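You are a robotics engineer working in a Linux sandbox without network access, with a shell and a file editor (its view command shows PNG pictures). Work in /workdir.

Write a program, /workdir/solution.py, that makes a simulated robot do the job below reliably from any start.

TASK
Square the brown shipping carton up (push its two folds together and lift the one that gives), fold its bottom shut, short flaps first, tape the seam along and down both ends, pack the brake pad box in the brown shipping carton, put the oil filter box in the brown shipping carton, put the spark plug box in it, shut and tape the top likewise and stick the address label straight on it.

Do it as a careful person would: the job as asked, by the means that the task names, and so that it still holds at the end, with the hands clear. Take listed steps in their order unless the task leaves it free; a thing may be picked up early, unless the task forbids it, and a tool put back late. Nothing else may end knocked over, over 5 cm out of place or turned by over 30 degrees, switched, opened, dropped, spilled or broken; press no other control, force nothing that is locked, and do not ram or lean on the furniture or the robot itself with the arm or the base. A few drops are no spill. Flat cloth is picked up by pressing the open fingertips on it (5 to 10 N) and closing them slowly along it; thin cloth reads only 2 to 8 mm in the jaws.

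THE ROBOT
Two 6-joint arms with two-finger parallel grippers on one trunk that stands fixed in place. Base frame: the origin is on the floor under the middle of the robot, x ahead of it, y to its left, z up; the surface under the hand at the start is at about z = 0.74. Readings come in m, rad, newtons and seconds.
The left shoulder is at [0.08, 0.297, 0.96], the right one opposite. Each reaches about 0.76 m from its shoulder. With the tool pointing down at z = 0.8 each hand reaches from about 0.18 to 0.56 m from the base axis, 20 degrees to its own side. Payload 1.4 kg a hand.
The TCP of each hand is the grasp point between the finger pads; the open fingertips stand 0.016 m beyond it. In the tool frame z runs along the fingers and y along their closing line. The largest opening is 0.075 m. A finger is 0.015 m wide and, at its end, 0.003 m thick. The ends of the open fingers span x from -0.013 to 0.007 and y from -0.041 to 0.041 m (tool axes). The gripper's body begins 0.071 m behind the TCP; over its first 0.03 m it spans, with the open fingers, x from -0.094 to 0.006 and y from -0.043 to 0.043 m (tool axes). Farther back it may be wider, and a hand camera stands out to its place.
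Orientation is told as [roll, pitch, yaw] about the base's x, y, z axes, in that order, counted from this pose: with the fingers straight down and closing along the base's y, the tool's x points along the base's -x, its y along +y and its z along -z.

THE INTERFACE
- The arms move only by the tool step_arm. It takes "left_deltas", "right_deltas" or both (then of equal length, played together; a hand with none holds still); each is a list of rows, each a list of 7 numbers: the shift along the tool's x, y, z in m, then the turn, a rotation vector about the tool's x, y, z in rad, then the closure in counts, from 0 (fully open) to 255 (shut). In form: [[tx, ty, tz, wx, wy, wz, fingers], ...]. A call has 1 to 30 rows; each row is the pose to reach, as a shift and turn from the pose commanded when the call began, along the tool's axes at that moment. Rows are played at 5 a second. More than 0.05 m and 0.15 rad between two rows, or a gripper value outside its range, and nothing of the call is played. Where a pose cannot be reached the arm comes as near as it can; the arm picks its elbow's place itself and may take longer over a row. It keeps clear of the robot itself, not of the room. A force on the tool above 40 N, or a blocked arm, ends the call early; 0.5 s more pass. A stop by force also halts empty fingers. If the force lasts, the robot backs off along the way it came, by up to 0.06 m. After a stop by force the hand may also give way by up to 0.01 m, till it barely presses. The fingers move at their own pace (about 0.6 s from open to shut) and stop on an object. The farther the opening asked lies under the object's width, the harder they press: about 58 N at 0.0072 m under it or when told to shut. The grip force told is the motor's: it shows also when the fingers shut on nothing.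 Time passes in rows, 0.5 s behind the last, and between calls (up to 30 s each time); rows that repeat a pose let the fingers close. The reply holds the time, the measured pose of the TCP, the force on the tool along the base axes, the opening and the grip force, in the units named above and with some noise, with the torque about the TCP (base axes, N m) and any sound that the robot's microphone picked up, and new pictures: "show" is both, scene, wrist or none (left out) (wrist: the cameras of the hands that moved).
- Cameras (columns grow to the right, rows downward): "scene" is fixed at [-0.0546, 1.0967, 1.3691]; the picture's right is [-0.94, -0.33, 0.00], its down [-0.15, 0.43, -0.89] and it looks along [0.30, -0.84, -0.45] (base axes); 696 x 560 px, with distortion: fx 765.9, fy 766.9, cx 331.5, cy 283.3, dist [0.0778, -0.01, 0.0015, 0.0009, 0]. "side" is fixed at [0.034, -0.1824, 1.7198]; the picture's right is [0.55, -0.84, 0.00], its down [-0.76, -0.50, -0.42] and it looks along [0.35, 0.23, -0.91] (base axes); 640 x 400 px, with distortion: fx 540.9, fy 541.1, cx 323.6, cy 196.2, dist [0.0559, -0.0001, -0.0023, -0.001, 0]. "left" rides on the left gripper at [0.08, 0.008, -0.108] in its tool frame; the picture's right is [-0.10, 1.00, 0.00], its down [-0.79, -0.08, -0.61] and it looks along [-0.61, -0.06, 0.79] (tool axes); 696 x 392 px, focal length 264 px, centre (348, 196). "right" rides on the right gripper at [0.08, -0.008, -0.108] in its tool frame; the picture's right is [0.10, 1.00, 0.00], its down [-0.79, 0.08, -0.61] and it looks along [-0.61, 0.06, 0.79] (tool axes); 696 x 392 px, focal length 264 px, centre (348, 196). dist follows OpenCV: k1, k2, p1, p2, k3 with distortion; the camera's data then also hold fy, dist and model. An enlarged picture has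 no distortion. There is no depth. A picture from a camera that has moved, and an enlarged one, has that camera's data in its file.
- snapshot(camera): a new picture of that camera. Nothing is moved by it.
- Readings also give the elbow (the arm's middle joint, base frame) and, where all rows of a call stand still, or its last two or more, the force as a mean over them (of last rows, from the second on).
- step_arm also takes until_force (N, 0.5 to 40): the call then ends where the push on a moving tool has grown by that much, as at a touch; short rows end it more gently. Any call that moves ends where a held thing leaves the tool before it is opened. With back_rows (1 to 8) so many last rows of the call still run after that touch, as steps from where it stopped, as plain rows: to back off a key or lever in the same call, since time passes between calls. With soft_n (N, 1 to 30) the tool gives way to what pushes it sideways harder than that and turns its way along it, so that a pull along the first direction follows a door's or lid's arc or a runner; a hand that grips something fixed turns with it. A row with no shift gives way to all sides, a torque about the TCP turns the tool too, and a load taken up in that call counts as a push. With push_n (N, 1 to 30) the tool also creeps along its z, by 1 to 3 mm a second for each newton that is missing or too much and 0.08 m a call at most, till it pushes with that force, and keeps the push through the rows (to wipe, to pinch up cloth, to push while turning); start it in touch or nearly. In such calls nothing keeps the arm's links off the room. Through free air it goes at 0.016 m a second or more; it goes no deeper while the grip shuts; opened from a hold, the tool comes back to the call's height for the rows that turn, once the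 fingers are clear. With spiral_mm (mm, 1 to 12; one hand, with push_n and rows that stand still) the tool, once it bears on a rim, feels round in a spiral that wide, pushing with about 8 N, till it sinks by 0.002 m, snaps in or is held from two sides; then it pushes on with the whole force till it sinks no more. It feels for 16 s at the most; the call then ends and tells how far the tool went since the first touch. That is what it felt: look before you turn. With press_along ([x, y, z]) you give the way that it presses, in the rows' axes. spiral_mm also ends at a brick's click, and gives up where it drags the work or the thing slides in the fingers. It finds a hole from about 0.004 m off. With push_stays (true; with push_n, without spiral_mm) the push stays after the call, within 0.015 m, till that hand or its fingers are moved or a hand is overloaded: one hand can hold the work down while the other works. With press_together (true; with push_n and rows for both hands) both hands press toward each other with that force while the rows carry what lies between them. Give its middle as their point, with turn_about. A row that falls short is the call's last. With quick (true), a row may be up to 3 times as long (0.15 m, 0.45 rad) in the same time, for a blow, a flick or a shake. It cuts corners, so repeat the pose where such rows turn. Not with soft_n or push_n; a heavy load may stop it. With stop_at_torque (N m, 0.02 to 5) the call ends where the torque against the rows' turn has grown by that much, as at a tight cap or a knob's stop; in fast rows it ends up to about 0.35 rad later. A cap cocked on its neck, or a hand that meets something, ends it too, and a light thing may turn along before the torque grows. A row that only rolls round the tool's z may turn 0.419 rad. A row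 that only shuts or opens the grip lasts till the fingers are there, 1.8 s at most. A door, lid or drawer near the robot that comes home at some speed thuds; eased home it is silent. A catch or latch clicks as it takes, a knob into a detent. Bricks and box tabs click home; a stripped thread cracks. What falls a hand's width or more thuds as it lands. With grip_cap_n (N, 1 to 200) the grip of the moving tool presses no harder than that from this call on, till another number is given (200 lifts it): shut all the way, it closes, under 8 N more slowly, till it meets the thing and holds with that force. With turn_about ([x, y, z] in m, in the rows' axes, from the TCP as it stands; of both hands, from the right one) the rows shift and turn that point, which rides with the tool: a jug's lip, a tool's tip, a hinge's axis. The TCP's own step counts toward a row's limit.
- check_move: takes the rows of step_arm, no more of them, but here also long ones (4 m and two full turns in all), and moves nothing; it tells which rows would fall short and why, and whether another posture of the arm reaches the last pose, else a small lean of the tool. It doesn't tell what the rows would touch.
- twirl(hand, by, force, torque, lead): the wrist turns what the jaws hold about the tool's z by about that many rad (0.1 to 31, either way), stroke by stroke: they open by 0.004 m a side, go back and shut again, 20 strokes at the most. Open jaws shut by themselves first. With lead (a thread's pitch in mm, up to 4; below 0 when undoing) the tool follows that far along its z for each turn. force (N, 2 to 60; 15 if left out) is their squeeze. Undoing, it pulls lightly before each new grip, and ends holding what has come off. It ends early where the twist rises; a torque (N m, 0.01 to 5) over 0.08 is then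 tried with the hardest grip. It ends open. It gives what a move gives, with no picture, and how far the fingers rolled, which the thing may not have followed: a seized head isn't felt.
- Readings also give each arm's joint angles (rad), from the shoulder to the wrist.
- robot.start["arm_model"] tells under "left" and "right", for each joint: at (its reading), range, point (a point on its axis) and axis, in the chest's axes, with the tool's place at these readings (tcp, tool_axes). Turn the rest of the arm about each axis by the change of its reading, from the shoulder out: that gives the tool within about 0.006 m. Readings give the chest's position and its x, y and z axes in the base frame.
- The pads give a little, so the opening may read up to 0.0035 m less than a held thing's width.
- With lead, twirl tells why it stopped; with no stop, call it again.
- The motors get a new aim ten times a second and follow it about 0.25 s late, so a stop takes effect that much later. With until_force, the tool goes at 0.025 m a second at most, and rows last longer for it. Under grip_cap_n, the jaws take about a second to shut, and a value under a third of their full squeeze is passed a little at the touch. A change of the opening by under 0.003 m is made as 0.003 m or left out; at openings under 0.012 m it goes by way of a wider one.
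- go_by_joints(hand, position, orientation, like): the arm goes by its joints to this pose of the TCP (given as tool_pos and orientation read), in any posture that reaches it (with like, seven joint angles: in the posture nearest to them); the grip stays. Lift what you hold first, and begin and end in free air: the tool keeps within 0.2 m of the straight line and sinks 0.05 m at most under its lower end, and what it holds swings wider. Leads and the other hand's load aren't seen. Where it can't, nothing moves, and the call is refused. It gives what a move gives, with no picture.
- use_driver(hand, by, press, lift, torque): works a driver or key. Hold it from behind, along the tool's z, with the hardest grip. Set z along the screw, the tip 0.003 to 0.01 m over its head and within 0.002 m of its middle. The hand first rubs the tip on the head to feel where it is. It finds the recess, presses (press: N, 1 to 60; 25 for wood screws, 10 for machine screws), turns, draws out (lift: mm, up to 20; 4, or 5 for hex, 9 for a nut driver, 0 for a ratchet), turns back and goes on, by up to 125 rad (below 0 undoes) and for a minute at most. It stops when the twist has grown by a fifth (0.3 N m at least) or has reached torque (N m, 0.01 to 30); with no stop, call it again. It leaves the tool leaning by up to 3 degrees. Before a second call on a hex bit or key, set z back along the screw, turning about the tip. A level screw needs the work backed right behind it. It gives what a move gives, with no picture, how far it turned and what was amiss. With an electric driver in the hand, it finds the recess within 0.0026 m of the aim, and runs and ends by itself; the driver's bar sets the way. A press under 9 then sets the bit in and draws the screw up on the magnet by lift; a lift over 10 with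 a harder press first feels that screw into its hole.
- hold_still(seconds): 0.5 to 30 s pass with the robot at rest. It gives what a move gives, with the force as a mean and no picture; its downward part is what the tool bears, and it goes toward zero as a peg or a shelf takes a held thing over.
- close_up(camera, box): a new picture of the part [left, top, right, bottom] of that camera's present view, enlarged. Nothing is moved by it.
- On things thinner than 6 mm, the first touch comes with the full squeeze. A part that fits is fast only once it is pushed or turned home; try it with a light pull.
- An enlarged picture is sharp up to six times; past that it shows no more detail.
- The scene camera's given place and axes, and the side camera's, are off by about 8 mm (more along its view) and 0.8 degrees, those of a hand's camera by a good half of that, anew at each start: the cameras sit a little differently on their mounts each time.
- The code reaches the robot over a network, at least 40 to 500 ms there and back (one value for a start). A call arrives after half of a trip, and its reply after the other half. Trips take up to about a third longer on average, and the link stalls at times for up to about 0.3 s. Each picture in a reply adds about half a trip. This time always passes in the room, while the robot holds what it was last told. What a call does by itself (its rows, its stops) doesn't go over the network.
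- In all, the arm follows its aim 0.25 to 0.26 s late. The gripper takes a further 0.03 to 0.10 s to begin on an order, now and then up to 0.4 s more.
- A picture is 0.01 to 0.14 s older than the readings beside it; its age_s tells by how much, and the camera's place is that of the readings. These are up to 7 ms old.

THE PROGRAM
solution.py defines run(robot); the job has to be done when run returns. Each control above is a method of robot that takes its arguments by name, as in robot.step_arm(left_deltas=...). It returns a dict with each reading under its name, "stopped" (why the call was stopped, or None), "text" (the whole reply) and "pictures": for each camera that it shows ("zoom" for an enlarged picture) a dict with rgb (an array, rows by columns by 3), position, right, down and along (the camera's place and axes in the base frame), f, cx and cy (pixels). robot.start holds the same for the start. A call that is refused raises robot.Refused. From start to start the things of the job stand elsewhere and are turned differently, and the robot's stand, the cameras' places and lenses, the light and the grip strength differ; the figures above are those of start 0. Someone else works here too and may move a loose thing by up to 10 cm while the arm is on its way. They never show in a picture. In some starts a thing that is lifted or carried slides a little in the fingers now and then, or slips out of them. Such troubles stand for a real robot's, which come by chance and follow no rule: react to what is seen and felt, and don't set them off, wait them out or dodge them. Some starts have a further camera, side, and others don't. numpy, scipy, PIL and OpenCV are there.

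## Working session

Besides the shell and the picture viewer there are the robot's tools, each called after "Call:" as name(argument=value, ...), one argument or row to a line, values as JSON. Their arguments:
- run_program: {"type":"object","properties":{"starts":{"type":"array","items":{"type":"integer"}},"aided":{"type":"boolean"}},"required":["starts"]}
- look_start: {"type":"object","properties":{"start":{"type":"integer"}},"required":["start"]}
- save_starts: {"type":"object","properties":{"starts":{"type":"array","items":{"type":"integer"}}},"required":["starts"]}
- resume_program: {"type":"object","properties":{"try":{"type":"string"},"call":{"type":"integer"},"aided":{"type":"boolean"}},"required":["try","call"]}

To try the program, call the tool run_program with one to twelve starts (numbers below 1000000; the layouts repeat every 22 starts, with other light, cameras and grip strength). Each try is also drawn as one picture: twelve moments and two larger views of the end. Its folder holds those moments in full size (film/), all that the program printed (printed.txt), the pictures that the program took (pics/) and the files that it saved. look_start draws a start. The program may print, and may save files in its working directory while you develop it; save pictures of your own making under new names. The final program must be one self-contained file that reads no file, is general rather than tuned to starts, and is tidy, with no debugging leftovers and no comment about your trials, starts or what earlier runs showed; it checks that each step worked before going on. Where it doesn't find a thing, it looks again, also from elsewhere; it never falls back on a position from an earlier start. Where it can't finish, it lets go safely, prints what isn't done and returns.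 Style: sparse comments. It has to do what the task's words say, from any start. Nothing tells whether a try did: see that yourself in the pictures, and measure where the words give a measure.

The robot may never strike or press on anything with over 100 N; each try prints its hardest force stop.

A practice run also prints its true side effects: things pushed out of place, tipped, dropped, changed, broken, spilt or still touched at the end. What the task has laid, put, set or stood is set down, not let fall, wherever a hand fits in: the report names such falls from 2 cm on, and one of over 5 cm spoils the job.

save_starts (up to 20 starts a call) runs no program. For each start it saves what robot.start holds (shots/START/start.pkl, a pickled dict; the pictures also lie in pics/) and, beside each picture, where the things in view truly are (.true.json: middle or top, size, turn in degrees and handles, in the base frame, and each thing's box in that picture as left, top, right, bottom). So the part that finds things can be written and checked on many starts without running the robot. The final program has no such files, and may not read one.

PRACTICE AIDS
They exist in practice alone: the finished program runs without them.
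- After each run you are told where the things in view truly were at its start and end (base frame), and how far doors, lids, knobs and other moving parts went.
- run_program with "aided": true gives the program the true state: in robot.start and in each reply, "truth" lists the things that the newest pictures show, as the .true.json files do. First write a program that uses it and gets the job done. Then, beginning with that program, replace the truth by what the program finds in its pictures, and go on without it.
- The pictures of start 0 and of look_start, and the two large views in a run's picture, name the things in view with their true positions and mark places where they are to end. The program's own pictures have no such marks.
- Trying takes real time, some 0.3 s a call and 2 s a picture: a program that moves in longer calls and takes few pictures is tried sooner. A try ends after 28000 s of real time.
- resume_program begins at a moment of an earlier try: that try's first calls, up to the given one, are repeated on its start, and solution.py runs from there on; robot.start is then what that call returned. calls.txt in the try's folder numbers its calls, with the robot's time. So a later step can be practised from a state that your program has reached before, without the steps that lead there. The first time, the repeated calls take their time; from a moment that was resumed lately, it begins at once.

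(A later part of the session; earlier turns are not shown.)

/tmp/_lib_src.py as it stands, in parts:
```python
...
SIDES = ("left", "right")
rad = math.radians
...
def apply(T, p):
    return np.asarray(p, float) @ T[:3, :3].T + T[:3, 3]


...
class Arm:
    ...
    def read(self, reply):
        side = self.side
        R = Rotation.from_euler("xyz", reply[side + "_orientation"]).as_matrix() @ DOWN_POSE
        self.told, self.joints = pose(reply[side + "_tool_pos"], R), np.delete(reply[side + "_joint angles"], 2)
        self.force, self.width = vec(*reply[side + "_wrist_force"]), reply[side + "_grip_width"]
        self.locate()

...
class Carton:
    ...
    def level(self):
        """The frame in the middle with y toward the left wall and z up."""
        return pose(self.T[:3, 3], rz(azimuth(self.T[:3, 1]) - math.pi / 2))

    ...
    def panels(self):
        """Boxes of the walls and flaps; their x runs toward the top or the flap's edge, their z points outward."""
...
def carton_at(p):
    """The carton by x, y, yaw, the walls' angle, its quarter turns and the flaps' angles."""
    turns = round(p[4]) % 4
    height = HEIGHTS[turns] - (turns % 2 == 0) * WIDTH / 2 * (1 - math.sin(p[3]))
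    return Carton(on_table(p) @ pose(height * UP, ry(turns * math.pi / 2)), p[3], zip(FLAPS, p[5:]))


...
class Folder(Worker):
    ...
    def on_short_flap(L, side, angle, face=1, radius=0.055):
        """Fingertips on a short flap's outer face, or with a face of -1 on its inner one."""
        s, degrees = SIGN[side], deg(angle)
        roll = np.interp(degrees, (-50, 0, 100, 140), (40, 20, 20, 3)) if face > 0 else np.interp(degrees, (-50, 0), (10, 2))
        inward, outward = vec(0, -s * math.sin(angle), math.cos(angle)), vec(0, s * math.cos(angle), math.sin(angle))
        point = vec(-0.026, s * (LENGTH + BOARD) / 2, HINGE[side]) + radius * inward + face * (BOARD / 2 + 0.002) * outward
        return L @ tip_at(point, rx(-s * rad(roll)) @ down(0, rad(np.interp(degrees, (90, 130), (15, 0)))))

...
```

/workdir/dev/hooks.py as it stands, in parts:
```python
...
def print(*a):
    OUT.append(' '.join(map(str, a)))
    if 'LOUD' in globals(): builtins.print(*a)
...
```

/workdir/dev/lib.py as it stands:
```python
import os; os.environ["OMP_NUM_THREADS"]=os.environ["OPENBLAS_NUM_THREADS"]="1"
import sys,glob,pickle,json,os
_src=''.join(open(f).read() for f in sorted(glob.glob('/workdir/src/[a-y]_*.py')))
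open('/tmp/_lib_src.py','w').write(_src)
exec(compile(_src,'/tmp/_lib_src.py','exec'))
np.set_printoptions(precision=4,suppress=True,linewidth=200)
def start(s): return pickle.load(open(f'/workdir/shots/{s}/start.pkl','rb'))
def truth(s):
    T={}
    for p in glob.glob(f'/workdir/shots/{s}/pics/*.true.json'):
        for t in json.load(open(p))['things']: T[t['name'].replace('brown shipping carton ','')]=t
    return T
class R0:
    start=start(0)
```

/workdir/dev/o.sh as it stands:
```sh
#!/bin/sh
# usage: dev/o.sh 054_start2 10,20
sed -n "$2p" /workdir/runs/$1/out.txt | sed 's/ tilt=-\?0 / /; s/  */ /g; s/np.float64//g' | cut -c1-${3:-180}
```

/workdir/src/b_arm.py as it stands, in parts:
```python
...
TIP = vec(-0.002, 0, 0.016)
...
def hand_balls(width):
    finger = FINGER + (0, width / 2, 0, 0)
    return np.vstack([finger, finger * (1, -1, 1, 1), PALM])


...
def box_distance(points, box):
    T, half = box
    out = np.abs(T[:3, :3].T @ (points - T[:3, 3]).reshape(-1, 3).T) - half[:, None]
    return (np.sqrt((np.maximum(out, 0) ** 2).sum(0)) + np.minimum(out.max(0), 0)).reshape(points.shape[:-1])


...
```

```bash
cd /workdir && sh dev/o.sh 056_start0 365,380 160; cd dev; python3 - <<'E'
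import pickle,re
for l in open('../runs/056_start0/out.txt').read().split('\n')[363:381]:
    pass
E
n=$(sed -n 368p ../runs/056_start0/out.txt | sed 's/.*#\([0-9]*\).*/\1/'); python3 lg.py ../runs/056_start0 $((n-5)) $((n+8)) right address feeder | grep -v snap | cut -c1-220; echo; sh o.sh 056_start10 205,246 190
```

```text
MARK 32_place 898 t 1222.2
label seen 0.0 0.0
label 62.0 0.44172749197914324
see 84 #905 feeder 0.69 1 0 0 1s
label seen 0.9193213296398892 0.0
trying to stick the label on: the label is still on the feeder
see 86 #920 carton 0.76 -1 1 0 0 0 0 0 0 0 0 0 0 0 2s
label seen 0.0 0.0
label 62.0 0.4521925872187821
BAD 87 #927 feeder 0.44 15 -3 -1 1s
the feeder has moved
label seen 0.0 0.0
label 62.0 0.5702820057208379
BAD 88 #934 feeder 0.45 15 -3 1 1s
label seen 0.4809556786703601 0.0
lay 38.0 1.0
900 step t=1232.7 n=3 | r tip=[ 0.297 -0.27   0.81 ] e=[-3 -1 -5] F=[0 1 1] w=0.035 g=0.1 | address l [0.369, -0.284, 0.815] y-101.0 t0  | label fee [0.395, -0.289, 0.777] y-101.0 t0  
901 step t=1233.7 n=2 | r tip=[ 0.3   -0.27   0.813] e=[ 0 -1 -2] F=[ 0  0 -3] w=0.035 g=0.1 | address l [0.369, -0.284, 0.815] y-101.0 t0  | label fee [0.395, -0.289, 0.777] y-101.0 t0  
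906 step t=1237.2 n=6 | r tip=[ 0.327 -0.275  0.813] e=[-2  1 -2] F=[-4  2  1] w=0.035 g=0.0 | address l [0.369, -0.284, 0.815] y-101.0 t0  | label fee [0.395, -0.289, 0.777] y-101.0 t0  
907 step t=1239.3 n=7 | r tip=[ 0.343 -0.275  0.838] e=[2 3 2] F=[ 1  0 -3] w=0.0 g=44.0 | address l [0.384, -0.286, 0.816] y-99.0 t2  | label fee [0.395, -0.289, 0.777] y-101.0 t0  
908 step t=1242.5 n=13 | r tip=[ 0.325 -0.273  0.959] e=[3 1 3] F=[ 0  0 -3] w=0.0 g=44.4 | address l [0.384, -0.286, 0.816] y-99.0 t2  | label fee [0.395, -0.289, 0.777] y-101.0 t0  
913 go_b t=1244.4 n=0 | r tip=[ 0.322 -0.274  0.957] e=[0 0 1] F=[-1  0 -1] w=0.0 g=44.0 | address l [0.384, -0.286, 0.816] y-99.0 t2  | label fee [0.395, -0.289, 0.777] y-101.0 t0  

inside brake pad box 0.0 0.0008410428931875525
see 44 #479 brake pad box 0.82 0 1 0 1s
see 45 #491 carton 0.80 0 1 0 0 0 -1 0 0 0 0 0 0 0 2s
#494 inside le=[-1 0 -1] re=[-2 0 1]: th=87 lt=-26 rt=-23 c=[385 19 792] yaw=-2 turn=-90 FL=[-3 5 0] FR=[ 5 -1 3]
set down [-0.0011 -0.0021 0.005 ]
#499 packed le=[ 0 1 -3] re=[-1 0 1]: th=87 lt=-25 rt=-23 c=[378 5 792] yaw=0 turn=-90 FL=[ 2 -1 -2] FR=[ 0 0 -1]
see 46 #503 carton 0.84 0 1 0 0 0 1 0 0 -1 0 0 0 0 2s
inside brake pad box 0.8317307692307693 0.0672834314550042
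MARK 18_pack 503 t 685.2
inside oil filter box 0.0 0.06476030277544155
see 47 #510 oil filter box 0.81 1 1 0 1s
see 48 #520 carton 0.79 1 2 0 0 0 1 0 0 -1 0 0 0 0 2s
#525 inside le=[-2 2 -2] re=[-1 0 1]: th=87 lt=-25 rt=-23 c=[379 5 792] yaw=0 turn=-90 FL=[ 4 -5 0] FR=[1 1 0]
set down [-0.002 0.0005 0.0071]
#530 packed le=[ 0 0 -2] re=[-1 0 1]: th=87 lt=-25 rt=-23 c=[378 5 792] yaw=0 turn=-90 FL=[ 1 -1 -1] FR=[ 1 -1 1]
see 49 #534 carton 0.80 1 2 0 0 0 1 0 0 -1 0 0 0 0 2s
inside oil filter box 0.8599999999999999 0.10597140454163162
MARK 19_pack 534 t 725.5
inside spark plug box 0.0 0.14297729184188393
see 50 #544 spark plug box 0.82 1 2 1 1s
see 51 #555 carton 0.82 0 2 0 0 0 1 0 0 -1 0 0 0 0 2s
#559 inside le=[ 1 -2 2] re=[-1 0 1]: th=87 lt=-25 rt=-23 c=[378 5 792] yaw=0 turn=-90 FL=[-5 4 -1] FR=[0 0 0]
set down [-0.0018 0.0006 0.0043]
#564 packed le=[ 2 -2 1] re=[-1 0 1]: th=87 lt=-25 rt=-23 c=[378 5 792] yaw=0 turn=-90 FL=[-7 6 -3] FR=[1 1 1]
see 52 #568 carton 0.82 0 2 0 0 0 1 0 0 -1 0 0 0 0 2s
inside spark plug box 0.3977272727272727 0.32127838519764507
MARK 20_pack 568 t 776.8
see 53 #575 carton 0.72 0 2 0 0 0 1 0 1 -1 0 0 0 0 2s
 STOP 577 stopped in row 6 (left hand): the arm was blocked (hand on something outside); the command
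trying to fold the short flaps: stopped in row 6 (left hand): the arm was blocked (hand on something outside); the commanded pose is now the measured one
BAD 54 #585 carton 0.77 0 1 0 0 0 1 0 13 2 0 0 0 0 2s
BAD 55 #591 carton 0.71 0 0 0 0 0 1 0 15 0 0 0 0 0 2s
 STOP 593 stopped in row 8 (left hand): the arm was blocked (hand on something outside); the command
trying to fold the short flaps: stopped in row 8 (left hand): the arm was blocked (hand on something outside); the commanded pose is now the measured one
BAD 56 #601 carton 0.76 0 1 0 0 0 1 0 11 -3 0 0 0 0 2s
BAD 57 #608 carton 0.73 -1 0 0 0 0 1 0 11 -3 0 0 0 0 2s
 STOP 610 stopped in row 9 (left hand): the arm was blocked (hand on something outside); the command
trying to fold the short flaps: stopped in row 9 (left hand): the arm was blocked (hand on something outside); the commanded pose is now the measured one
BAD 58 #618 carton 0.70 1 2 0 0 0 1 0 8 -6 0 0 0 0 2s
BAD 59 #624 carton 0.70 1 1 -1 0 0 1 0 7 -4 0 0 0 0 2s
#627 folded 0.0117 5.4 le=[ 1 -14 5] re=[6 7 2]: th=87 lt=146 rt=151 c=[377 6 792] yaw=0 turn=-90 FL=[ 3 -7 3] FR=[3 7 0]
#628 folded 0.0114 8.3 le=[ 0 -13 5] re=[6 7 2]: th=87 lt=146 rt=151 c=[377 6 792] yaw=0 turn=-90 FL=[ 3 -8 4] FR=[2 9 0]
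```

```bash
cd /workdir/dev; python3 lg.py ../runs/056_start10 564 578 left right brake | grep -v snap | cut -c1-260;  python3 lg.py ../runs/056_start10 592 593 left brake | cut -c1-200; python3 lg.py ../runs/056_start10 609 610 left brake | cut -c1-200;  python3 lg.py ../runs/056_start10 625 627 left brake | cut -c1-200; python3 lg.py ../runs/056_start10 492 499 left brake carton | cut -c1-200; cat lib.py | head -30; ls ../runs/056_start0/*.pkl | tail -5
```

```text
564 step t=776.8 n=8 | l tip=[ 0.377 -0.034  0.957] e=[ 2 -2  1] F=[-7  6 -3] w=0.0354 g=0.0 | r tip=[ 0.301 -0.397  0.986] e=[-1  0  1] F=[1 1 1] w=0.0 g=39.0 | brake pad [0.349, 0.052, 0.761] y-90.0 t0  
569 step t=780.8 n=3 | l tip=[ 0.373 -0.03   0.955] e=[-1  2 -1] F=[-6  7 -4] w=0.0 g=34.7 | r tip=[ 0.301 -0.397  0.986] e=[-1  0  1] F=[1 0 1] w=0.0 g=38.3 | brake pad [0.349, 0.052, 0.761] y-90.0 t0  
570 step t=786.0 n=22 | l tip=[0.35  0.158 0.87 ] e=[-2  1 -4] F=[0 2 2] w=0.0 g=35.0 | r tip=[ 0.35  -0.146  0.868] e=[-2 -3 -5] F=[ 1 -1  2] w=0.0 g=38.9 | brake pad [0.349, 0.052, 0.761] y-90.0 t0  
571 step t=787.0 n=2 | l tip=[0.352 0.157 0.871] e=[-1  1 -2] F=[5 1 0] w=0.0 g=34.8 | r tip=[ 0.351 -0.143  0.872] e=[-2  0 -2] F=[ 0 -1 -2] w=0.0 g=38.5 | brake pad [0.349, 0.052, 0.761] y-90.0 t0  
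576 step t=792.9 n=13 | l tip=[0.356 0.065 0.843] e=[3 6 1] F=[0 4 6] w=0.0 g=35.1 | r tip=[ 0.35  -0.051  0.844] e=[-3 -6  1] F=[-1 -2  6] w=0.0 g=38.9 | brake pad [0.349, 0.052, 0.761] y-90.0 t0  
577 step t=794.5 n=6 | l tip=[0.365 0.055 0.823] e=[ 10 -24  29] F=[ 3 -3  2] w=0.0 g=34.9 | r tip=[ 0.358 -0.043  0.824] e=[ 3 24 30] F=[4 2 2] w=0.0 g=38.5 | brake pad [0.349, 0.052, 0.761] y-90.0 t0  stopped in row 6 (left hand): the arm was blocked (hand o
578 go_b t=795.3 n=0 | l tip=[0.364 0.055 0.823] e=[-1  0  0] F=[ 4 -2  2] w=0.0 g=35.0 | r tip=[ 0.358 -0.043  0.824] e=[0 0 0] F=[0 0 2] w=0.0 g=38.5 | brake pad [0.349, 0.052, 0.761] y-90.0 t0  
592 step t=813.5 n=4 | l tip=[0.352 0.063 0.842] e=[-1  5 -1] F=[0 2 4] w=0.0 g=34.7 | brake pad [0.349, 0.052, 0.761] y-90.0 t0  
593 step t=815.5 n=9 | l tip=[0.358 0.059 0.817] e=[  5 -25  26] F=[ 3 -3  1] w=0.0 g=35.2 | brake pad [0.349, 0.052, 0.761] y-90.0 t0  stopped in row 8 (left hand): the arm was blocked (hand on s
609 step t=836.5 n=7 | l tip=[0.35  0.061 0.842] e=[-3  3  0] F=[0 3 4] w=0.0 g=35.2 | brake pad [0.349, 0.052, 0.761] y-90.0 t0  
610 step t=838.9 n=11 | l tip=[0.355 0.059 0.813] e=[  2 -28  24] F=[ 4 -3  2] w=0.0 g=35.0 | brake pad [0.349, 0.052, 0.761] y-90.0 t0  stopped in row 9 (left hand): the arm was blocked (hand on s
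625 step t=858.5 n=4 | l tip=[0.349 0.064 0.841] e=[-3  4 -1] F=[1 1 4] w=0.0 g=34.9 | brake pad [0.347, 0.053, 0.761] y-90.0 t0  
626 step t=861.3 n=11 | l tip=[0.354 0.079 0.793] e=[  2 -14   5] F=[ 4 -6  2] w=0.0 g=35.2 | brake pad [0.347, 0.053, 0.761] y-90.0 t0  
627 step t=862.9 n=5 | l tip=[0.352 0.079 0.793] e=[  1 -14   5] F=[ 3 -7  3] w=0.0 g=34.3 | brake pad [0.347, 0.053, 0.761] y-90.0 t0  
492 step t=673.9 n=8 | l tip=[0.383 0.061 0.845] e=[ 1 -5  3] F=[-5  4 -3] w=0.0513 g=12.8 | brown shi [0.463, 0.022, 0.792] y-91.0 t90  | brake pad [0.382, 0.06, 0.847] y-92.0 t1  
493 step t=675.5 n=5 | l tip=[0.358 0.064 0.815] e=[ 2 -3  3] F=[-1  1  0] w=0.0513 g=12.6 | brown shi [0.463, 0.022, 0.792] y-91.0 t90  | brake pad [0.358, 0.064, 0.818] y-92.0 t8  
494 step t=676.5 n=2 | l tip=[0.355 0.067 0.81 ] e=[-1  0 -1] F=[-3  5  0] w=0.0513 g=12.4 | brown shi [0.461, 0.019, 0.792] y-92.0 t90  | brake pad [0.354, 0.066, 0.813] y-91.0 t9  
495 step t=677.9 n=4 | l tip=[0.354 0.067 0.768] e=[-2  0 -1] F=[-2  0  1] w=0.0513 g=13.0 | brown shi [0.461, 0.018, 0.792] y-92.0 t90  | brake pad [0.354, 0.066, 0.771] y-92.0 t9  
496 step t=679.9 n=6 | l tip=[0.355 0.065 0.761] e=[-1 -2 18] F=[ 1 -1  2] w=0.0513 g=12.4 | brown shi [0.461, 0.018, 0.792] y-92.0 t90  | brake pad [0.355, 0.065, 0.765] y-92.0 t9  stopped in row 6 (
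497 step t=681.5 n=5 | l tip=[0.356 0.065 0.761] e=[1 0 0] F=[1 0 1] w=0.0621 g=0.1 | brown shi [0.457, 0.018, 0.792] y-92.0 t90  | brake pad [0.353, 0.065, 0.761] y-92.0 t0  
498 step t=682.9 n=4 | l tip=[0.357 0.065 0.814] e=[ 2  0 -3] F=[ 1  0 -2] w=0.0624 g=0.1 | brown shi [0.455, 0.009, 0.792] y-90.0 t90  | brake pad [0.349, 0.052, 0.761] y-90.0 t0  
499 step t=685.2 n=8 | l tip=[0.385 0.065 0.954] e=[ 0  1 -3] F=[ 2 -1 -2] w=0.0624 g=0.2 | brown shi [0.455, 0.009, 0.792] y-90.0 t90  | brake pad [0.349, 0.052, 0.761] y-90.0 t0  
import os; os.environ["OMP_NUM_THREADS"]=os.environ["OPENBLAS_NUM_THREADS"]="1"
import sys,glob,pickle,json,os
_src=''.join(open(f).read() for f in sorted(glob.glob('/workdir/src/[a-y]_*.py')))
open('/tmp/_lib_src.py','w').write(_src)
exec(compile(_src,'/tmp/_lib_src.py','exec'))
np.set_printoptions(precision=4,suppress=True,linewidth=200)
def start(s): return pickle.load(open(f'/workdir/shots/{s}/start.pkl','rb'))
def truth(s):
    T={}
    for p in glob.glob(f'/workdir/shots/{s}/pics/*.true.json'):
        for t in json.load(open(p))['things']: T[t['name'].replace('brown shipping carton ','')]=t
    return T
class R0:
    start=start(0)
../runs/056_start0/state_29_move.pkl
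../runs/056_start0/state_30_tape.pkl
../runs/056_start0/state_31_move.pkl
../runs/056_start0/state_32_place.pkl
../runs/056_start0/state_33_stick.pkl
```

```bash
cd /workdir/dev; sed -n 76,150p ../src/b_arm.py; cat > q6.py <<'E'
from lib import *
c=carton_at(np.r_[0.38,0.02,0,rad(87),3,np.zeros(8)])
L=c.level()
P={k:v for k,v in c.panels().items() if k in('front top','back top')}
for side in SIDES:
  for a in (90,105,120,135,150,160):
    T=Folder.on_short_flap(L,side,rad(a)); b=hand_balls(0)
    out=[]
    for k,box in P.items():
        d=box_distance(apply(T,b[:,:3]),box)-b[:,3]; i=d.argmin(); out.append(f"{k} {1000*d[i]:.0f} ball {b[i].round(3)}")
    print(side,a,apply(T,TIP).round(3),out)
E
python3 q6.py; grep -h "folded" ../runs/056_start*/out.txt | grep "lt=" | awk 'NR%4==1' | sed 's/  */ /g' | cut -c1-120
```

```text
def flawed(side, q, flaws):
    """The base's displacement and the joints' offsets that stand between these readings and the true pose."""
    shoulder, _, wrist, _, axis, _ = links(side, q)
    sag = vec(0, flaws[11] * (np.linalg.norm((wrist - shoulder)[0, :2]) - 0.35), 0, flaws[12] * axis[0, 2], 0, 0)
    return turned(pose(flaws[6:9] - HUB_SHIFT[side] @ flaws[:6]), HUB[side], (*flaws[9:11], 0)), flaws[:6] + sag


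def true_tool(side, q, flaws):
    base, offsets = flawed(side, q, flaws)
    return base @ tool(side, q + offsets)


def tip_at(point, R, at=TIP):
    return pose(point - R @ at, R)


def eased(side, T):
    """The pose, leant toward the shoulder just enough for the wrist to reach it."""
    axis = np.cross(UP, unit((BASE[side] - T[:3, 3]) * (1, 1, 0)))
    options = [turned(T, T[:3, 3], angle * axis) for angle in np.arange(0, 0.6, 0.05)]
    return max(options, key=lambda P: min(solve(side, P)[1], 0.1))


# ---------------------------------------------------------------- shapes and free paths

TABLE = 0.74
FINGER = np.array([(-0.006, 0.003, 0.013, 0.003), (0.003, 0.003, 0.013, 0.003),
                   (-0.008, 0.004, 0.003, 0.004), (0.002, 0.004, 0.003, 0.004),
                   (-0.009, 0.006, -0.01, 0.006), (0, 0.006, -0.01, 0.006),
                   (-0.012, 0.009, -0.024, 0.009), (-0.003, 0.009, -0.024, 0.009),
                   (-0.018, 0.013, -0.04, 0.013), (-0.007, 0.013, -0.04, 0.013),
                   (-0.035, 0.016, -0.056, 0.016), (-0.01, 0.016, -0.056, 0.016)]
                  + [(x, y, -0.068, 0.011) for x in (-0.083, -0.06, -0.035, -0.005) for y in (0.011, 0.028)])
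PALM = np.array([(x, y, -0.084, 0.014) for x in np.linspace(-0.08, -0.008, 4) for y in np.linspace(-0.032, 0.032, 4)]
                + [(-OFFSET, 0, z, 0.032) for z in (-0.115, -0.145, -0.175)]
                + [(-0.083, 0, -0.11, 0.015), (0.087, 0, -0.117, 0.025)]
                + [(x, 0, -0.126, 0.009) for x in (0.005, 0.025, 0.045, 0.065)])
FIXED = {"table": (pose((0.8, 0, TABLE - 0.5)), vec(0.7, 1.2, 0.5)),
         "platform": (pose((-0.05, 0, 0.845)), vec(0.215, 0.44, 0.035)),
         "post": (pose((-0.02, 0, 1.3)), vec(0.05, 0.05, 0.45)),
         "left base": (pose((0.06, 0.3, 0.93)), vec(0.055, 0.05, 0.07)),
         "right base": (pose((0.06, -0.3, 0.93)), vec(0.055, 0.05, 0.07))}


def hand_balls(width):
    finger = FINGER + (0, width / 2, 0, 0)
    return np.vstack([finger, finger * (1, -1, 1, 1), PALM])


def poking(point, R, way, width=0.0):
    """The tool pose whose fingertips meet, at this point, a surface that lies across the way."""
    balls = hand_balls(width)
    balls = balls[balls[:, 2] > 0.01]
    weights = np.exp(balls[:, :3] @ (way @ R) / 0.002)
    return tip_at(point - 0.003 * way, R, weights @ balls[:, :3] / weights.sum())


def arm_balls(side, q, carried, whole=False):
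    """Centres and radii of balls that cover the arm and the balls that ride with the tool."""
    shoulder, elbow, wrist, cross, axis, T = links(side, q)
    P = [cross + 0.06 * axis, (cross + wrist) / 2 + 0.035 * axis, wrist]
    P += [elbow + t * (wrist - elbow) for t in (0, 0.2, 0.4, 0.6, 0.8)]
    radii = [0.038, 0.035, 0.038, 0.048, 0.043, 0.038, 0.035, 0.035]
    if whole:
        P += [shoulder + t * (elbow - shoulder) for t in (0.2, 0.4, 0.6, 0.8)]
        radii += [0.04] * 4
    hand = carried[:, :3] @ T[:, :3, :3].transpose(0, 2, 1) + T[:, None, :3, 3]
    return np.concatenate([hand, np.stack(P, 1)], 1), np.r_[carried[:, 3], radii]


def box_distance(points, box):
    T, half = box
    out = np.abs(T[:3, :3].T @ (points - T[:3, 3]).reshape(-1, 3).T) - half[:, None]
left 90 [0.354 0.072 0.843] ['front top 35 ball [-0.083  0.028 -0.068  0.011]', 'back top 17 ball [-0.008  0.011 -0.084  0.014]']
left 105 [0.354 0.073 0.828] ['front top 24 ball [-0.083  0.011 -0.068  0.011]', 'back top 25 ball [-0.008  0.011 -0.084  0.014]']
left 120 [0.354 0.077 0.815] ['front top 15 ball [-0.083  0.011 -0.068  0.011]', 'back top 22 ball [ 0.045  0.    -0.126  0.009]']
left 135 [0.354 0.085 0.803] ['front top 7 ball [-0.083  0.    -0.11   0.015]', 'back top 15 ball [ 0.087  0.    -0.117  0.025]']
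left 150 [0.354 0.096 0.793] ['front top 5 ball [-0.083  0.    -0.11   0.015]', 'back top 7 ball [ 0.045  0.    -0.126  0.009]']
left 160 [0.354 0.104 0.789] ['front top 5 ball [-0.083  0.    -0.11   0.015]', 'back top 2 ball [ 0.045  0.    -0.126  0.009]']
right 90 [ 0.354 -0.032  0.843] ['front top 36 ball [-0.083 -0.011 -0.068  0.011]', 'back top 17 ball [-0.008 -0.032 -0.084  0.014]']
right 105 [ 0.354 -0.033  0.828] ['front top 24 ball [-0.083 -0.011 -0.068  0.011]', 'back top 25 ball [-0.008 -0.011 -0.084  0.014]']
right 120 [ 0.354 -0.037  0.815] ['front top 15 ball [-0.083  0.011 -0.068  0.011]', 'back top 22 ball [ 0.045  0.    -0.126  0.009]']
right 135 [ 0.354 -0.045  0.803] ['front top 7 ball [-0.083  0.    -0.11   0.015]', 'back top 15 ball [ 0.087  0.    -0.117  0.025]']
right 150 [ 0.354 -0.056  0.793] ['front top 5 ball [-0.083  0.    -0.11   0.015]', 'back top 7 ball [ 0.045  0.    -0.126  0.009]']
right 160 [ 0.354 -0.064  0.789] ['front top 5 ball [-0.083  0.    -0.11   0.015]', 'back top 2 ball [ 0.045  0.    -0.126  0.009]']
#266 folded 0.0067 4.2 le=[ 4 -4 1] re=[6 7 5]: th=90 ft=3 lb=143 rb=138 c=[385 18 866] yaw=-1 turn=90 tilt=0 FL=[ 0 -2 
#662 folded 0.0053 3.8 le=[ 7 -6 -1] re=[ 5 6 -1]: th=87 lt=144 rt=142 c=[379 5 792] yaw=1 turn=-90 tilt=-0 FL=[ 1 -3 3]
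#219 folded 0.0058 3.9 le=[ 3 -4 0] re=[6 6 5]: th=89 lb=144 rb=140 c=[384 22 866] yaw=-3 turn=90 tilt=-0 FL=[-1 -3 2] F
#627 folded 0.0117 5.4 le=[ 1 -14 5] re=[6 7 2]: th=87 lt=146 rt=151 c=[377 6 792] yaw=0 turn=-90 tilt=-0 FL=[ 3 -7 3] F
#288 folded 0.0092 4.8 le=[ 7 -3 3] re=[ 7 9 10]: th=88 ft=3 lb=144 rb=136 c=[420 39 866] yaw=1 turn=90 tilt=-0 FL=[-1 -
#645 folded 0.0042 3.5 le=[ 8 -4 2] re=[ 6 5 -2]: th=87 lt=145 rt=146 c=[425 28 792] yaw=4 turn=-90 tilt=-0 FL=[ 1 -3 3]
#214 folded 0.0085 4.6 le=[ 5 -6 3] re=[6 8 4]: th=88 ft=3 lb=139 rb=140 c=[384 18 866] yaw=0 turn=90 tilt=-0 FL=[ 1 -4 
#581 folded 0.0041 3.5 le=[ 7 -3 -1] re=[5 6 0]: th=87 lt=146 rt=141 c=[383 12 792] yaw=1 turn=-90 tilt=-0 FL=[-1 -2 4] 
#225 folded 0.0075 4.4 le=[ 3 -4 0] re=[6 9 5]: th=89 lb=143 rb=139 c=[384 22 866] yaw=-0 turn=90 tilt=-0 FL=[ 0 -4 2] F
#575 folded 0.0041 3.5 le=[ 6 -5 -3] re=[ 5 6 -1]: th=87 lt=146 rt=143 c=[381 9 792] yaw=0 turn=-90 tilt=-0 FL=[ 1 -4 3]
#222 folded 0.0075 4.4 le=[ 3 -5 2] re=[3 7 6]: th=88 lb=142 rb=140 c=[383 18 866] yaw=0 turn=90 tilt=-0 FL=[-1 -3 3] FR
#576 folded 0.0072 4.3 le=[ 8 -9 1] re=[ 4 7 -2]: th=87 lt=141 rt=143 c=[382 5 792] yaw=1 turn=-90 tilt=-0 FL=[ 0 -2 3] 
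#192 folded 0.0076 4.4 le=[ 4 -5 3] re=[6 6 5]: th=88 ft=2 lb=140 rb=140 c=[381 19 866] yaw=0 turn=90 tilt=-0 FL=[-1 -3 
#541 folded 0.0056 3.9 le=[ 7 -5 0] re=[4 7 0]: th=87 lt=144 rt=141 c=[379 8 792] yaw=1 turn=-90 tilt=-0 FL=[-1 -2 3] FR
#222 folded 0.0084 4.6 le=[ 3 -6 3] re=[7 6 7]: th=90 ft=3 lb=140 rb=140 c=[403 21 866] yaw=-1 turn=90 tilt=0 FL=[ 0 -4 
#575 folded 0.0043 3.6 le=[ 8 -4 -1] re=[6 6 0]: th=87 lt=146 rt=143 c=[402 12 792] yaw=2 turn=-90 tilt=-0 FL=[ 0 -2 4] 
#180 folded 0.0071 4.3 le=[ 4 -6 1] re=[5 6 3]: th=89 lb=142 rb=141 c=[380 19 866] yaw=-2 turn=90 tilt=-0 FL=[-1 -3 4] F
#536 folded 0.0037 3.4 le=[ 8 -4 0] re=[ 5 5 -2]: th=87 lt=146 rt=144 c=[374 9 792] yaw=-2 turn=-90 tilt=-0 FL=[ 0 -3 3]
#193 folded 0.0069 4.2 le=[ 5 -7 3] re=[8 5 3]: th=90 lb=142 rb=143 c=[389 19 866] yaw=-2 turn=90 tilt=-0 FL=[-1 -3 3] F
#560 folded 0.0030 3.2 le=[ 8 -3 0] re=[ 6 4 -1]: th=87 lt=145 rt=147 c=[385 8 792] yaw=2 turn=-90 tilt=-0 FL=[ 1 -3 3] 
```

```bash
cd /workdir/dev; cat fake.py | head -60; sed -n 120,170p hooks.py | cut -c1-220; cat ed.py
```

```text
"""Offline stand-in: arms follow their aims exactly, looks confirm what is expected."""
from lib import *
import lib, time
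exec(open('/workdir/dev/hooks.py').read(), vars(lib))
from lib import *
print=builtins.print
CLOCK=[0.0]
def fake_call(self, name, **kw):
    COUNT[0]+=1; self.heard.append('rip')
    n=max([len(kw.get(s+'_deltas',[])) for s in SIDES]); CLOCK[0]+=n/5+0.8
    for a in self.arm.values():
        a.pose=a.aim.copy(); a.q=a.aim_q.copy(); a.width=a.width if a.load else a.opening
        if solve(a.side,a.aim)[1]<0 and not getattr(a,'warned',0)==COUNT[0]-1: lib.print('  !! unreachable',a.side,a.aim[:3,3],round(solve(a.side,a.aim)[1],2),[f.name for f in traceback.extract_stack()][-6:-3])
        if solve(a.side,a.aim)[1]<0: a.warned=COUNT[0]
    return {'stopped':None,'pictures':{},'text':''}
Body.call=fake_call
def fake_touch(self, side, way, force=7):
    self.move(**{side: shifted(self.arm[side].aim, 0.55*way)}); return True
def fake_grip(self, side, opening, force=200):
    self.move(grip={side:opening}); a=self.arm[side]; e=JOB[0].eyes
    if opening==0: a.width=min([(np.linalg.norm(e.pose(n)[:3,3]-a.tip),GOODS[n][1] if n in GOODS else 0.02) for n in ('gun',*GOODS)])[1]
    return a.width
Body.touch,Body.grip=fake_touch,fake_grip
Worker.check=Job.check=Worker.gun_report=lambda job,tag:None
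Worker.mark=Job.mark=lambda job,tag:(lib.print('MARK',tag),JOB[0].eyes.state())
Eyes.survey=Eyes.snap=lambda e:e.note()
Eyes.find=lambda e,n:True
Eyes.gun_in_hand=lambda e,H:H
Eyes.showing=lambda e,points,colour:np.ma.array(np.ones(len(points))*(colour!='white' or any(l.startswith('press') for l in OUT)),mask=np.zeros(len(points),bool))
Eyes.colours=lambda e,points:np.ma.array([np.zeros(np.shape(points))+(np.arange(7)<3)[:,None]])
def fresh(s):
    class R: start=lib.start(s)
    job=Job(R); JOB[:]=[job]; OUT.clear(); CLOCK[0]=0; e=job.eyes
    values,e.lens=pickle.load(open('/workdir/dev/layouts.pkl','rb'))[s]
    for n,v in values.items(): e.things[n].expect(v); e.things[n].seen=np.ones((1,2)); e.placed.append(n)
    e.note(); return job
    if name == 'gun' and 'red tape gun' in T: return vec(*T['red tape gun']['handles'][0][:2], rad(T['red tape gun']['yaw']))
def vision_error(name, value, true):
    d = value - true; d[2] = wrap(d[2], math.pi / 2 if name[0] == 'o' else math.pi if name in GOODS else 2 * math.pi)
    d = np.r_[1000 * d[:2], np.degrees(d[2:])]
    return d.round().astype(int), np.abs(d[:2]).max() > 6 or abs(d[2]) > 4 or (name == 'carton' and (abs(d[3]) > 5 or np.abs(d[4:]).max() > 7))
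def find(e, name):
    t = time.time(); guess = e.carton; ok = _find(e, name)
    c = true_carton(guess=guess) if name == 'carton' else None
    true = carton_numbers(c) if c not in (None, guess) else true_numbers(name, SEEN)
    SNAPS[-1]['finds'].append((name, true))
    d, bad = vision_error(name, e.things[name].value, true) if true is not None else (np.r_[1000 * e.things[name].value[:2], np.degrees(e.things[name].value[2:])].round().astype(int), False)
    print(f"{'BAD' if bad or not ok else 'see'} {len(SNAPS) - 1} #{COUNT[0]} {name} {e.share:.2f} {' '.join(map(str, d))} {time.time() - t:.0f}s")
    if 'TRUST' in globals() and true is not None and name in e.placed:
        if name == 'carton' and not (np.abs(d[:5]) > (6, 6, 4, 5, 9)).any() and ok: true[:3] = e.things[name].value[:3]
        if bad or not ok or name == 'carton': e.things[name].expect(true)
        if name == 'carton': e.carton = carton_at(true)
        return True
    return ok
def gun_in_hand(e, H):
    H2 = _gun_in_hand(e, H); P = e.body.right.pose; g = e.things['held gun']
    print('gun in hand', len(SNAPS) - 1, f'{g.confirmed():.2f}', g.value.round(3), 'roller err', (1000 * (apply(P @ inv(H2), ROLLER) - apply(true_gun(P @ inv(H)), ROLLER))).round() if TRUTH else '')
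    return H2
def survey(e):
    _survey(e)
    for n in e.placed:
        true = true_numbers(n, TRUTH); print('survey', n, f'{e.things[n].confirmed():.2f}', e.things[n].value[:3].round(3), vision_error(n, e.things[n].value, true)[0] if true is not None else '')
    for s in SIDES: print('flaws', s, (1000 * e.flaws[s].value).round().astype(int))
Eyes.view, Eyes.snap, Eyes.find, Eyes.gun_in_hand, Eyes.survey = view, snap, find, gun_in_hand, survey
def true_gun(guess):
    g = TRUTH['red tape gun']; h = vec(*g['handles'][0])
    a, b = unit(guess[:3, :3] @ vec(0.094, 0.0175, 0)), unit(g['centre'] - h)
    R = rot(np.cross(a, b)) @ guess[:3, :3]
    return pose(h - R @ vec(0, 0, 0.029), R)
def gun_report(taper, tag):
    if not TRUTH: return brief(taper, tag)
    b = taper.body; L = pose(true_carton(guess=taper.carton).T[:3, 3], taper.carton.level()[:3, :3]); G = b.right.pose @ inv(taper.H)
    at = lambda G: (1000 * (apply(inv(L), apply(G, ROLLER)) - (0, 0, 0.0543))).round().astype(int)
    brief(taper, f"{tag} read={at(G)} true={at(true_gun(G))}")
Worker.gun_report = gun_report
def save():
    pickle.dump(LOG, open('log.pkl', 'wb')); pickle.dump((SHOTS, SNAPS), open('snaps.pkl', 'wb')); open('out.txt', 'w').write('\n'.join(OUT) + '\n')
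    builtins.print(MARKS[-1:], OUT[-1][-200:])
_paths = Body.paths
def paths(self, goals, ignore):
    t = time.time(); r = _paths(self, goals, ignore)
    if not r:
        names = [n for n in self.boxes if not n.startswith(tuple(ignore))] + ['other arm']
        for s, q in goals.items():
            d = self.room(s, ignore)(np.array([self.arm[s].aim_q, q]))
            print(f"  no path {s} {time.time() - t:.1f}s start {names[d[0].argmin()]} {d[0].min():.3f} goal {names[d[1].argmin()]} {d[1].min():.3f} slack {min((q - LOW).min(), (HIGH - q).min()):.2f}")
    return r
def edit(p,*pairs):
    import glob
    p=glob.glob('/workdir/src/'+p+'_*.py')[0] if len(p)==1 else '/workdir/'+p
    s=open(p).read()
    for a,b in pairs:
        if '…' in a:
            x,y=a.split('…'); i=s.index(x); j=s.index(y,i+len(x))+len(y) if y else len(s); s=s[:i]+b+s[j:]
        else:
            assert a in s,(p,a); s=s.replace(a,b)
    open(p,'w').write(s)
```

```bash
cd /workdir; cat src/j_tape.py
```

```text
# ---------------------------------------------------------------- taping

class Taper(Worker):
    GRASP = pose((0.035, 0, 0.024), down(math.pi, rad(-10)))
    HOLD = tip_at(vec(0, 0.07, LID), down(rad(-90), rad(38)))
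    ANCHORS = [tip_at(vec(0.05, along, LID), leaning(down(rad(spin)), heading(rad(way)), rad(lean)))
               for along in (0.02, 0.06) for lean in (62, 70) for way in (30, 50) for spin in (-90, -135, -45)]
    # The roller's way: along the seam, over the lid, the handle's lean in degrees, and the push ahead and down.
    NEAR_END = [(-0.119, -0.047, 0, 0, 0), (-0.119, -0.047, 0, 5.5, 0), (-0.119, -0.02, 0, 5, -1), (-0.119, -0.002, 2, 3, -1),
                (-0.117, 0.016, 5, 1.5, -0.5), (-0.1, 0.015, 10, 1, 0)]
    NEAR_HALF = [(-0.097, 0.012, 12, 1, 5), (-0.07, 0.012, 15, 1, 6), (-0.04, 0.012, 15, 1, 8), (-0.01, 0.012, 15, 1, 9)]
    FAR_HALF = [(0.02, 0.012, 22, 1, 7), (0.05, 0.012, 30, 1, 7), (0.08, 0.012, 38, 1, 7), (0.096, 0.012, 42, 1, 6)]
    FAR_END = [(0.105, 0.012, 42, 1, 1), (0.124, 0.008, 42, 0.5, 0), (0.121, -0.008, 42, -3, 0.5), (0.121, -0.028, 42, -5, 1),
               (0.121, -0.047, 42, -5, 1)]
    CUT = [(0.135, -0.047, 42, 0, 0), (0.16, -0.02, 35, 0.5, 0), (0.19, 0.02, 25, 1, 0), (0.21, 0.04, 20, 1, 0)]
    home = None

    @staticmethod
    def gun_at(L, along, height, tilt, across=0.0):
        """The gun upright over the seam, with its roller here and its handle leaning ahead by the tilt."""
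        R = axes(vec(-1, 0, 0), x=vec(0, -math.sin(rad(tilt)), -math.cos(rad(tilt))))
        return L @ pose(vec(across, along, LID + height), R) @ pose(-ROLLER)

    def seize(self, H):
        body, eyes = self.body, self.eyes
        if body.right.load:
            return
        self.approach("gun", right=shifted(eyes.pose("gun") @ H, 0.06 * UP), grip={"right": 0.06})
        T = eyes.pose("gun") @ H
        self.straddle("right", "gun", shifted(T, 0.008 * UP))
        body.move(right=T, speed=0.04)
        if not 0.012 < body.grip("right", SHUT) < 0.03:
            body.grip("right", 0.06)
            raise Failed("the jaws missed the tape gun's handle")
        self.home = eyes.pose("gun") if self.home is None else self.home
        eyes.take("gun")
        self.hold(H)
        body.move(right=shifted(T, 0.03 * UP), speed=0.05, hold=1)

    def hold(self, H):
        arm, self.H = self.body.right, H
        arm.load, arm.carried = "gun", np.c_[apply(inv(H), GUN_BALLS[:, :3]), GUN_BALLS[:, 3]]
        arm.weight, arm.weight_at, arm.push_at = GUN_WEIGHT, apply(inv(H), (0.12, 0.015, 0.029)), apply(inv(H), ROLLER)

    def lay(self, G):
        body = self.body
        body.go(right=eased("right", shifted(G @ self.H, 0.05 * UP)), settle=False)
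        self.hold(self.eyes.gun_in_hand(self.H))
        T = G @ self.H
        body.move(right=shifted(T, 0.02 * UP), speed=0.05, hold=1)
        body.settle("right")
        body.move(right=shifted(T, 0.002 * UP), speed=0.03, hold=1)
        body.right.let_go()
        self.eyes.put("gun", G)
        body.move(right=T, hold=1, rows=2)
        body.grip("right", 0.06)
        body.move(right=eased("right", shifted(T, 0.07 * UP)))
        self.eyes.look("gun")

    def shift_gun(self, goal):
        G = self.eyes.pose("gun")
        options = [pose((0.03, 0, 0.024), down(0, rad(p))) for p in (30, 15, 45, 0)]
        H, merit = self.body.best("right", options, lambda H: [shifted(F @ H, z * UP) for F in (G, goal) for z in (0, 0.07)], ignore=("gun", "table"))
        print('shift gun', merit)  # dev
        self.seize(H)
        self.lay(goal)

    def hold_flaps(self, L):
        body, T = self.body, L @ self.HOLD
        self.approach("carton", left=shifted(T, 0.09 * UP), grip={"left": OPEN})
        body.move(left=shifted(T, 0.055 * UP), speed=0.08, hold=1)
        body.settle("left")
        body.move(left=shifted(T, 0.035 * UP), speed=0.05)
        body.move(left=T, push={"left": -10 * UP}, speed=0.04, hold=1)
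        body.move(push={"left": -12 * UP}, grip={"left": 0.034}, rows=3, hold=2)
        if body.left.miss(UP) > 0.008 or body.left.miss(L[:3, 0]) > 0.013:
            raise Failed("the long flaps are not held down")
        self.carton.fold(90, *HINGE)
        self.eyes.loosen()
        self.eyes.note()
        self.check('held')

    def roll(self, L, way, held=True):
        """Leads the roller along the way; a left hand that holds the carton bears against its push."""
        body, ahead = self.body, L[:3, 1]
        for along, height, tilt, forward, downward in way:
            push = {"right": forward * ahead - downward * UP}
            if held:
                push["left"] = -12 * UP - 0.6 * forward * ahead
            body.move(right=self.gun_at(L, along, height, tilt, self.across) @ self.H, push=push, speed=0.04, hold=1, rows=2)
            self.across -= 0.7 * apply(inv(L) @ body.right.pose @ inv(self.H), ROLLER)[0]
            self.gun_report(f'{along} {height}')

    def best_anchor(self, L, ignore=()):
        """Where the left fingertips can press the carton on the table, clear of the gun's way down the far end."""
        body = self.body
        way = [solve("right", self.gun_at(L, *row[:3]) @ self.H)[0] for row in (self.FAR_END[1], self.FAR_END[-1], self.CUT[-1])]
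        Q = np.array([solve("left", L @ A)[0] for A in self.ANCHORS])
        clear = (np.min([body.room("left", ("",), 0, q)(Q)[:, 0] for q in way], 0) - 0.025) / 0.03
        k, merit = body.best("left", np.argsort(-clear, kind="stable")[:14], lambda k: [shifted(L @ self.ANCHORS[k], 0.03 * UP)],
                             lambda k: clear[k], ignore=ignore, width=0)
        return self.ANCHORS[k], merit

    def merits(self, L, ignore):
        body, arm = self.body, self.body.right
        way = [self.gun_at(L, *row[:3]) @ self.GRASP for row in ((-0.15, -0.047, 0), self.NEAR_HALF[0], self.FAR_END[-1], self.CUT[-1])]
        empty = not arm.load
        if empty:
            self.hold(self.GRASP)
        merits = body.merit("right", way, ignore, 0.022), self.best_anchor(L, ignore)[1], body.merit("left", [L @ self.HOLD], ignore)
        if empty:
            arm.let_go()
        return merits

    def anchor(self, L):
        body = self.body
        A, merit = self.best_anchor(L)
        print('anchor', merit, A[:3, 2])  # dev
        body.go(left=shifted(L @ A, 0.03 * UP), grip={"left": SHUT})
        body.move(left=shifted(L @ A, 0.004 * UP), speed=0.05)
        body.move(push={"left": -12 * UP}, rows=4, hold=1)

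    def start_strip(self, L):
        """Rolls up the near end, harder each time until the tape is heard to unwind."""
        body = self.body
        for share in (1, 1.35, 1.7):
            body.move(right=[self.gun_at(L, -0.14, height, 0) @ self.H for height in (0.02, -0.047)[share == 1:]])
            body.settle("right")
            body.heard.clear()
            self.roll(L, np.array(self.NEAR_END) * (1, 1, 1, share, 1))
            if "rip" in body.heard:
                return
        raise Failed("the tape does not stick")

    def tape(self):
        body, eyes = self.body, self.eyes
        self.seize(self.GRASP)
        self.hold_flaps(self.carton.level())
        body.go(right=self.gun_at(self.carton.level(), -0.16, -0.04, 0) @ self.H)
        self.hold(eyes.gun_in_hand(self.H))
        eyes.find("carton")
        L, self.across = self.carton.level(), 0.0
        self.start_strip(L)
        self.roll(L, self.NEAR_HALF)
        body.move(left=shifted(body.left.aim, 0.012 * UP), push={"left": STILL}, speed=0.02)
        body.move(left=eased("left", shifted(body.left.aim, 0.04 * UP + 0.07 * L[:3, 1] + 0.03 * L[:3, 0])))
        body.go(left=pose((0.4, 0.45, 1.0), down(0, 0.6)))
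        self.roll(L, self.FAR_HALF, held=False)
        self.anchor(L)
        self.roll(L, self.FAR_END + self.CUT)
        body.move(left=eased("left", shifted(body.left.aim, 0.03 * UP + 0.02 * L[:3, 1])), push=SLACK, speed=0.06)
        body.rest("left")

    def inspect(self):
        """Looks whether tape, which is redder than card, runs along the seam and down both ends."""
        body, L = self.body, self.carton.level()
        goals = {}
        for side in SIDES:
            end = SIGN[side] * L[:3, 1]
            target = apply(L, (0, SIGN[side] * LENGTH / 2, LID - 0.02))
            options = [target + reach * (rz(rad(way)) @ end * math.cos(rad(rise)) + UP * math.sin(rad(rise)))
                       for way in (0, 30, -30, 55, -55) for reach in (0.22, 0.28) for rise in (35, 50, 20)]
            T, merit = choose([T for point in options for T in self.eyes.lookouts(side, point, target)], lambda T: [body.merit(side, [T], width=OPEN)], 0.8)
            goals[side] = T if merit > 0.1 else REST[side]
        body.go(**goals, grip=dict.fromkeys(SIDES, OPEN), settle=False)
        self.eyes.look()
        way = [(sign * (LENGTH / 2 + BOARD), LID - 0.02) for sign in (-1, 1)] + [(along, LID) for along in np.linspace(-0.09, 0.09, 5)]
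        points = [[(across, *spot) for across in (-0.008, 0, 0.008, -0.05, -0.042, 0.042, 0.05)] for spot in way]
        red = self.eyes.colours(apply(self.carton.level(), points))[..., 0]
        redder = (np.ma.median(red[..., :3], -1) - np.ma.median(red[..., 3:], -1)).max(0)
        print('redder', (100 * redder).round())  # dev
        if redder.filled(1).min() < 0.04:
            raise Failed("the tape does not run all the way")
```

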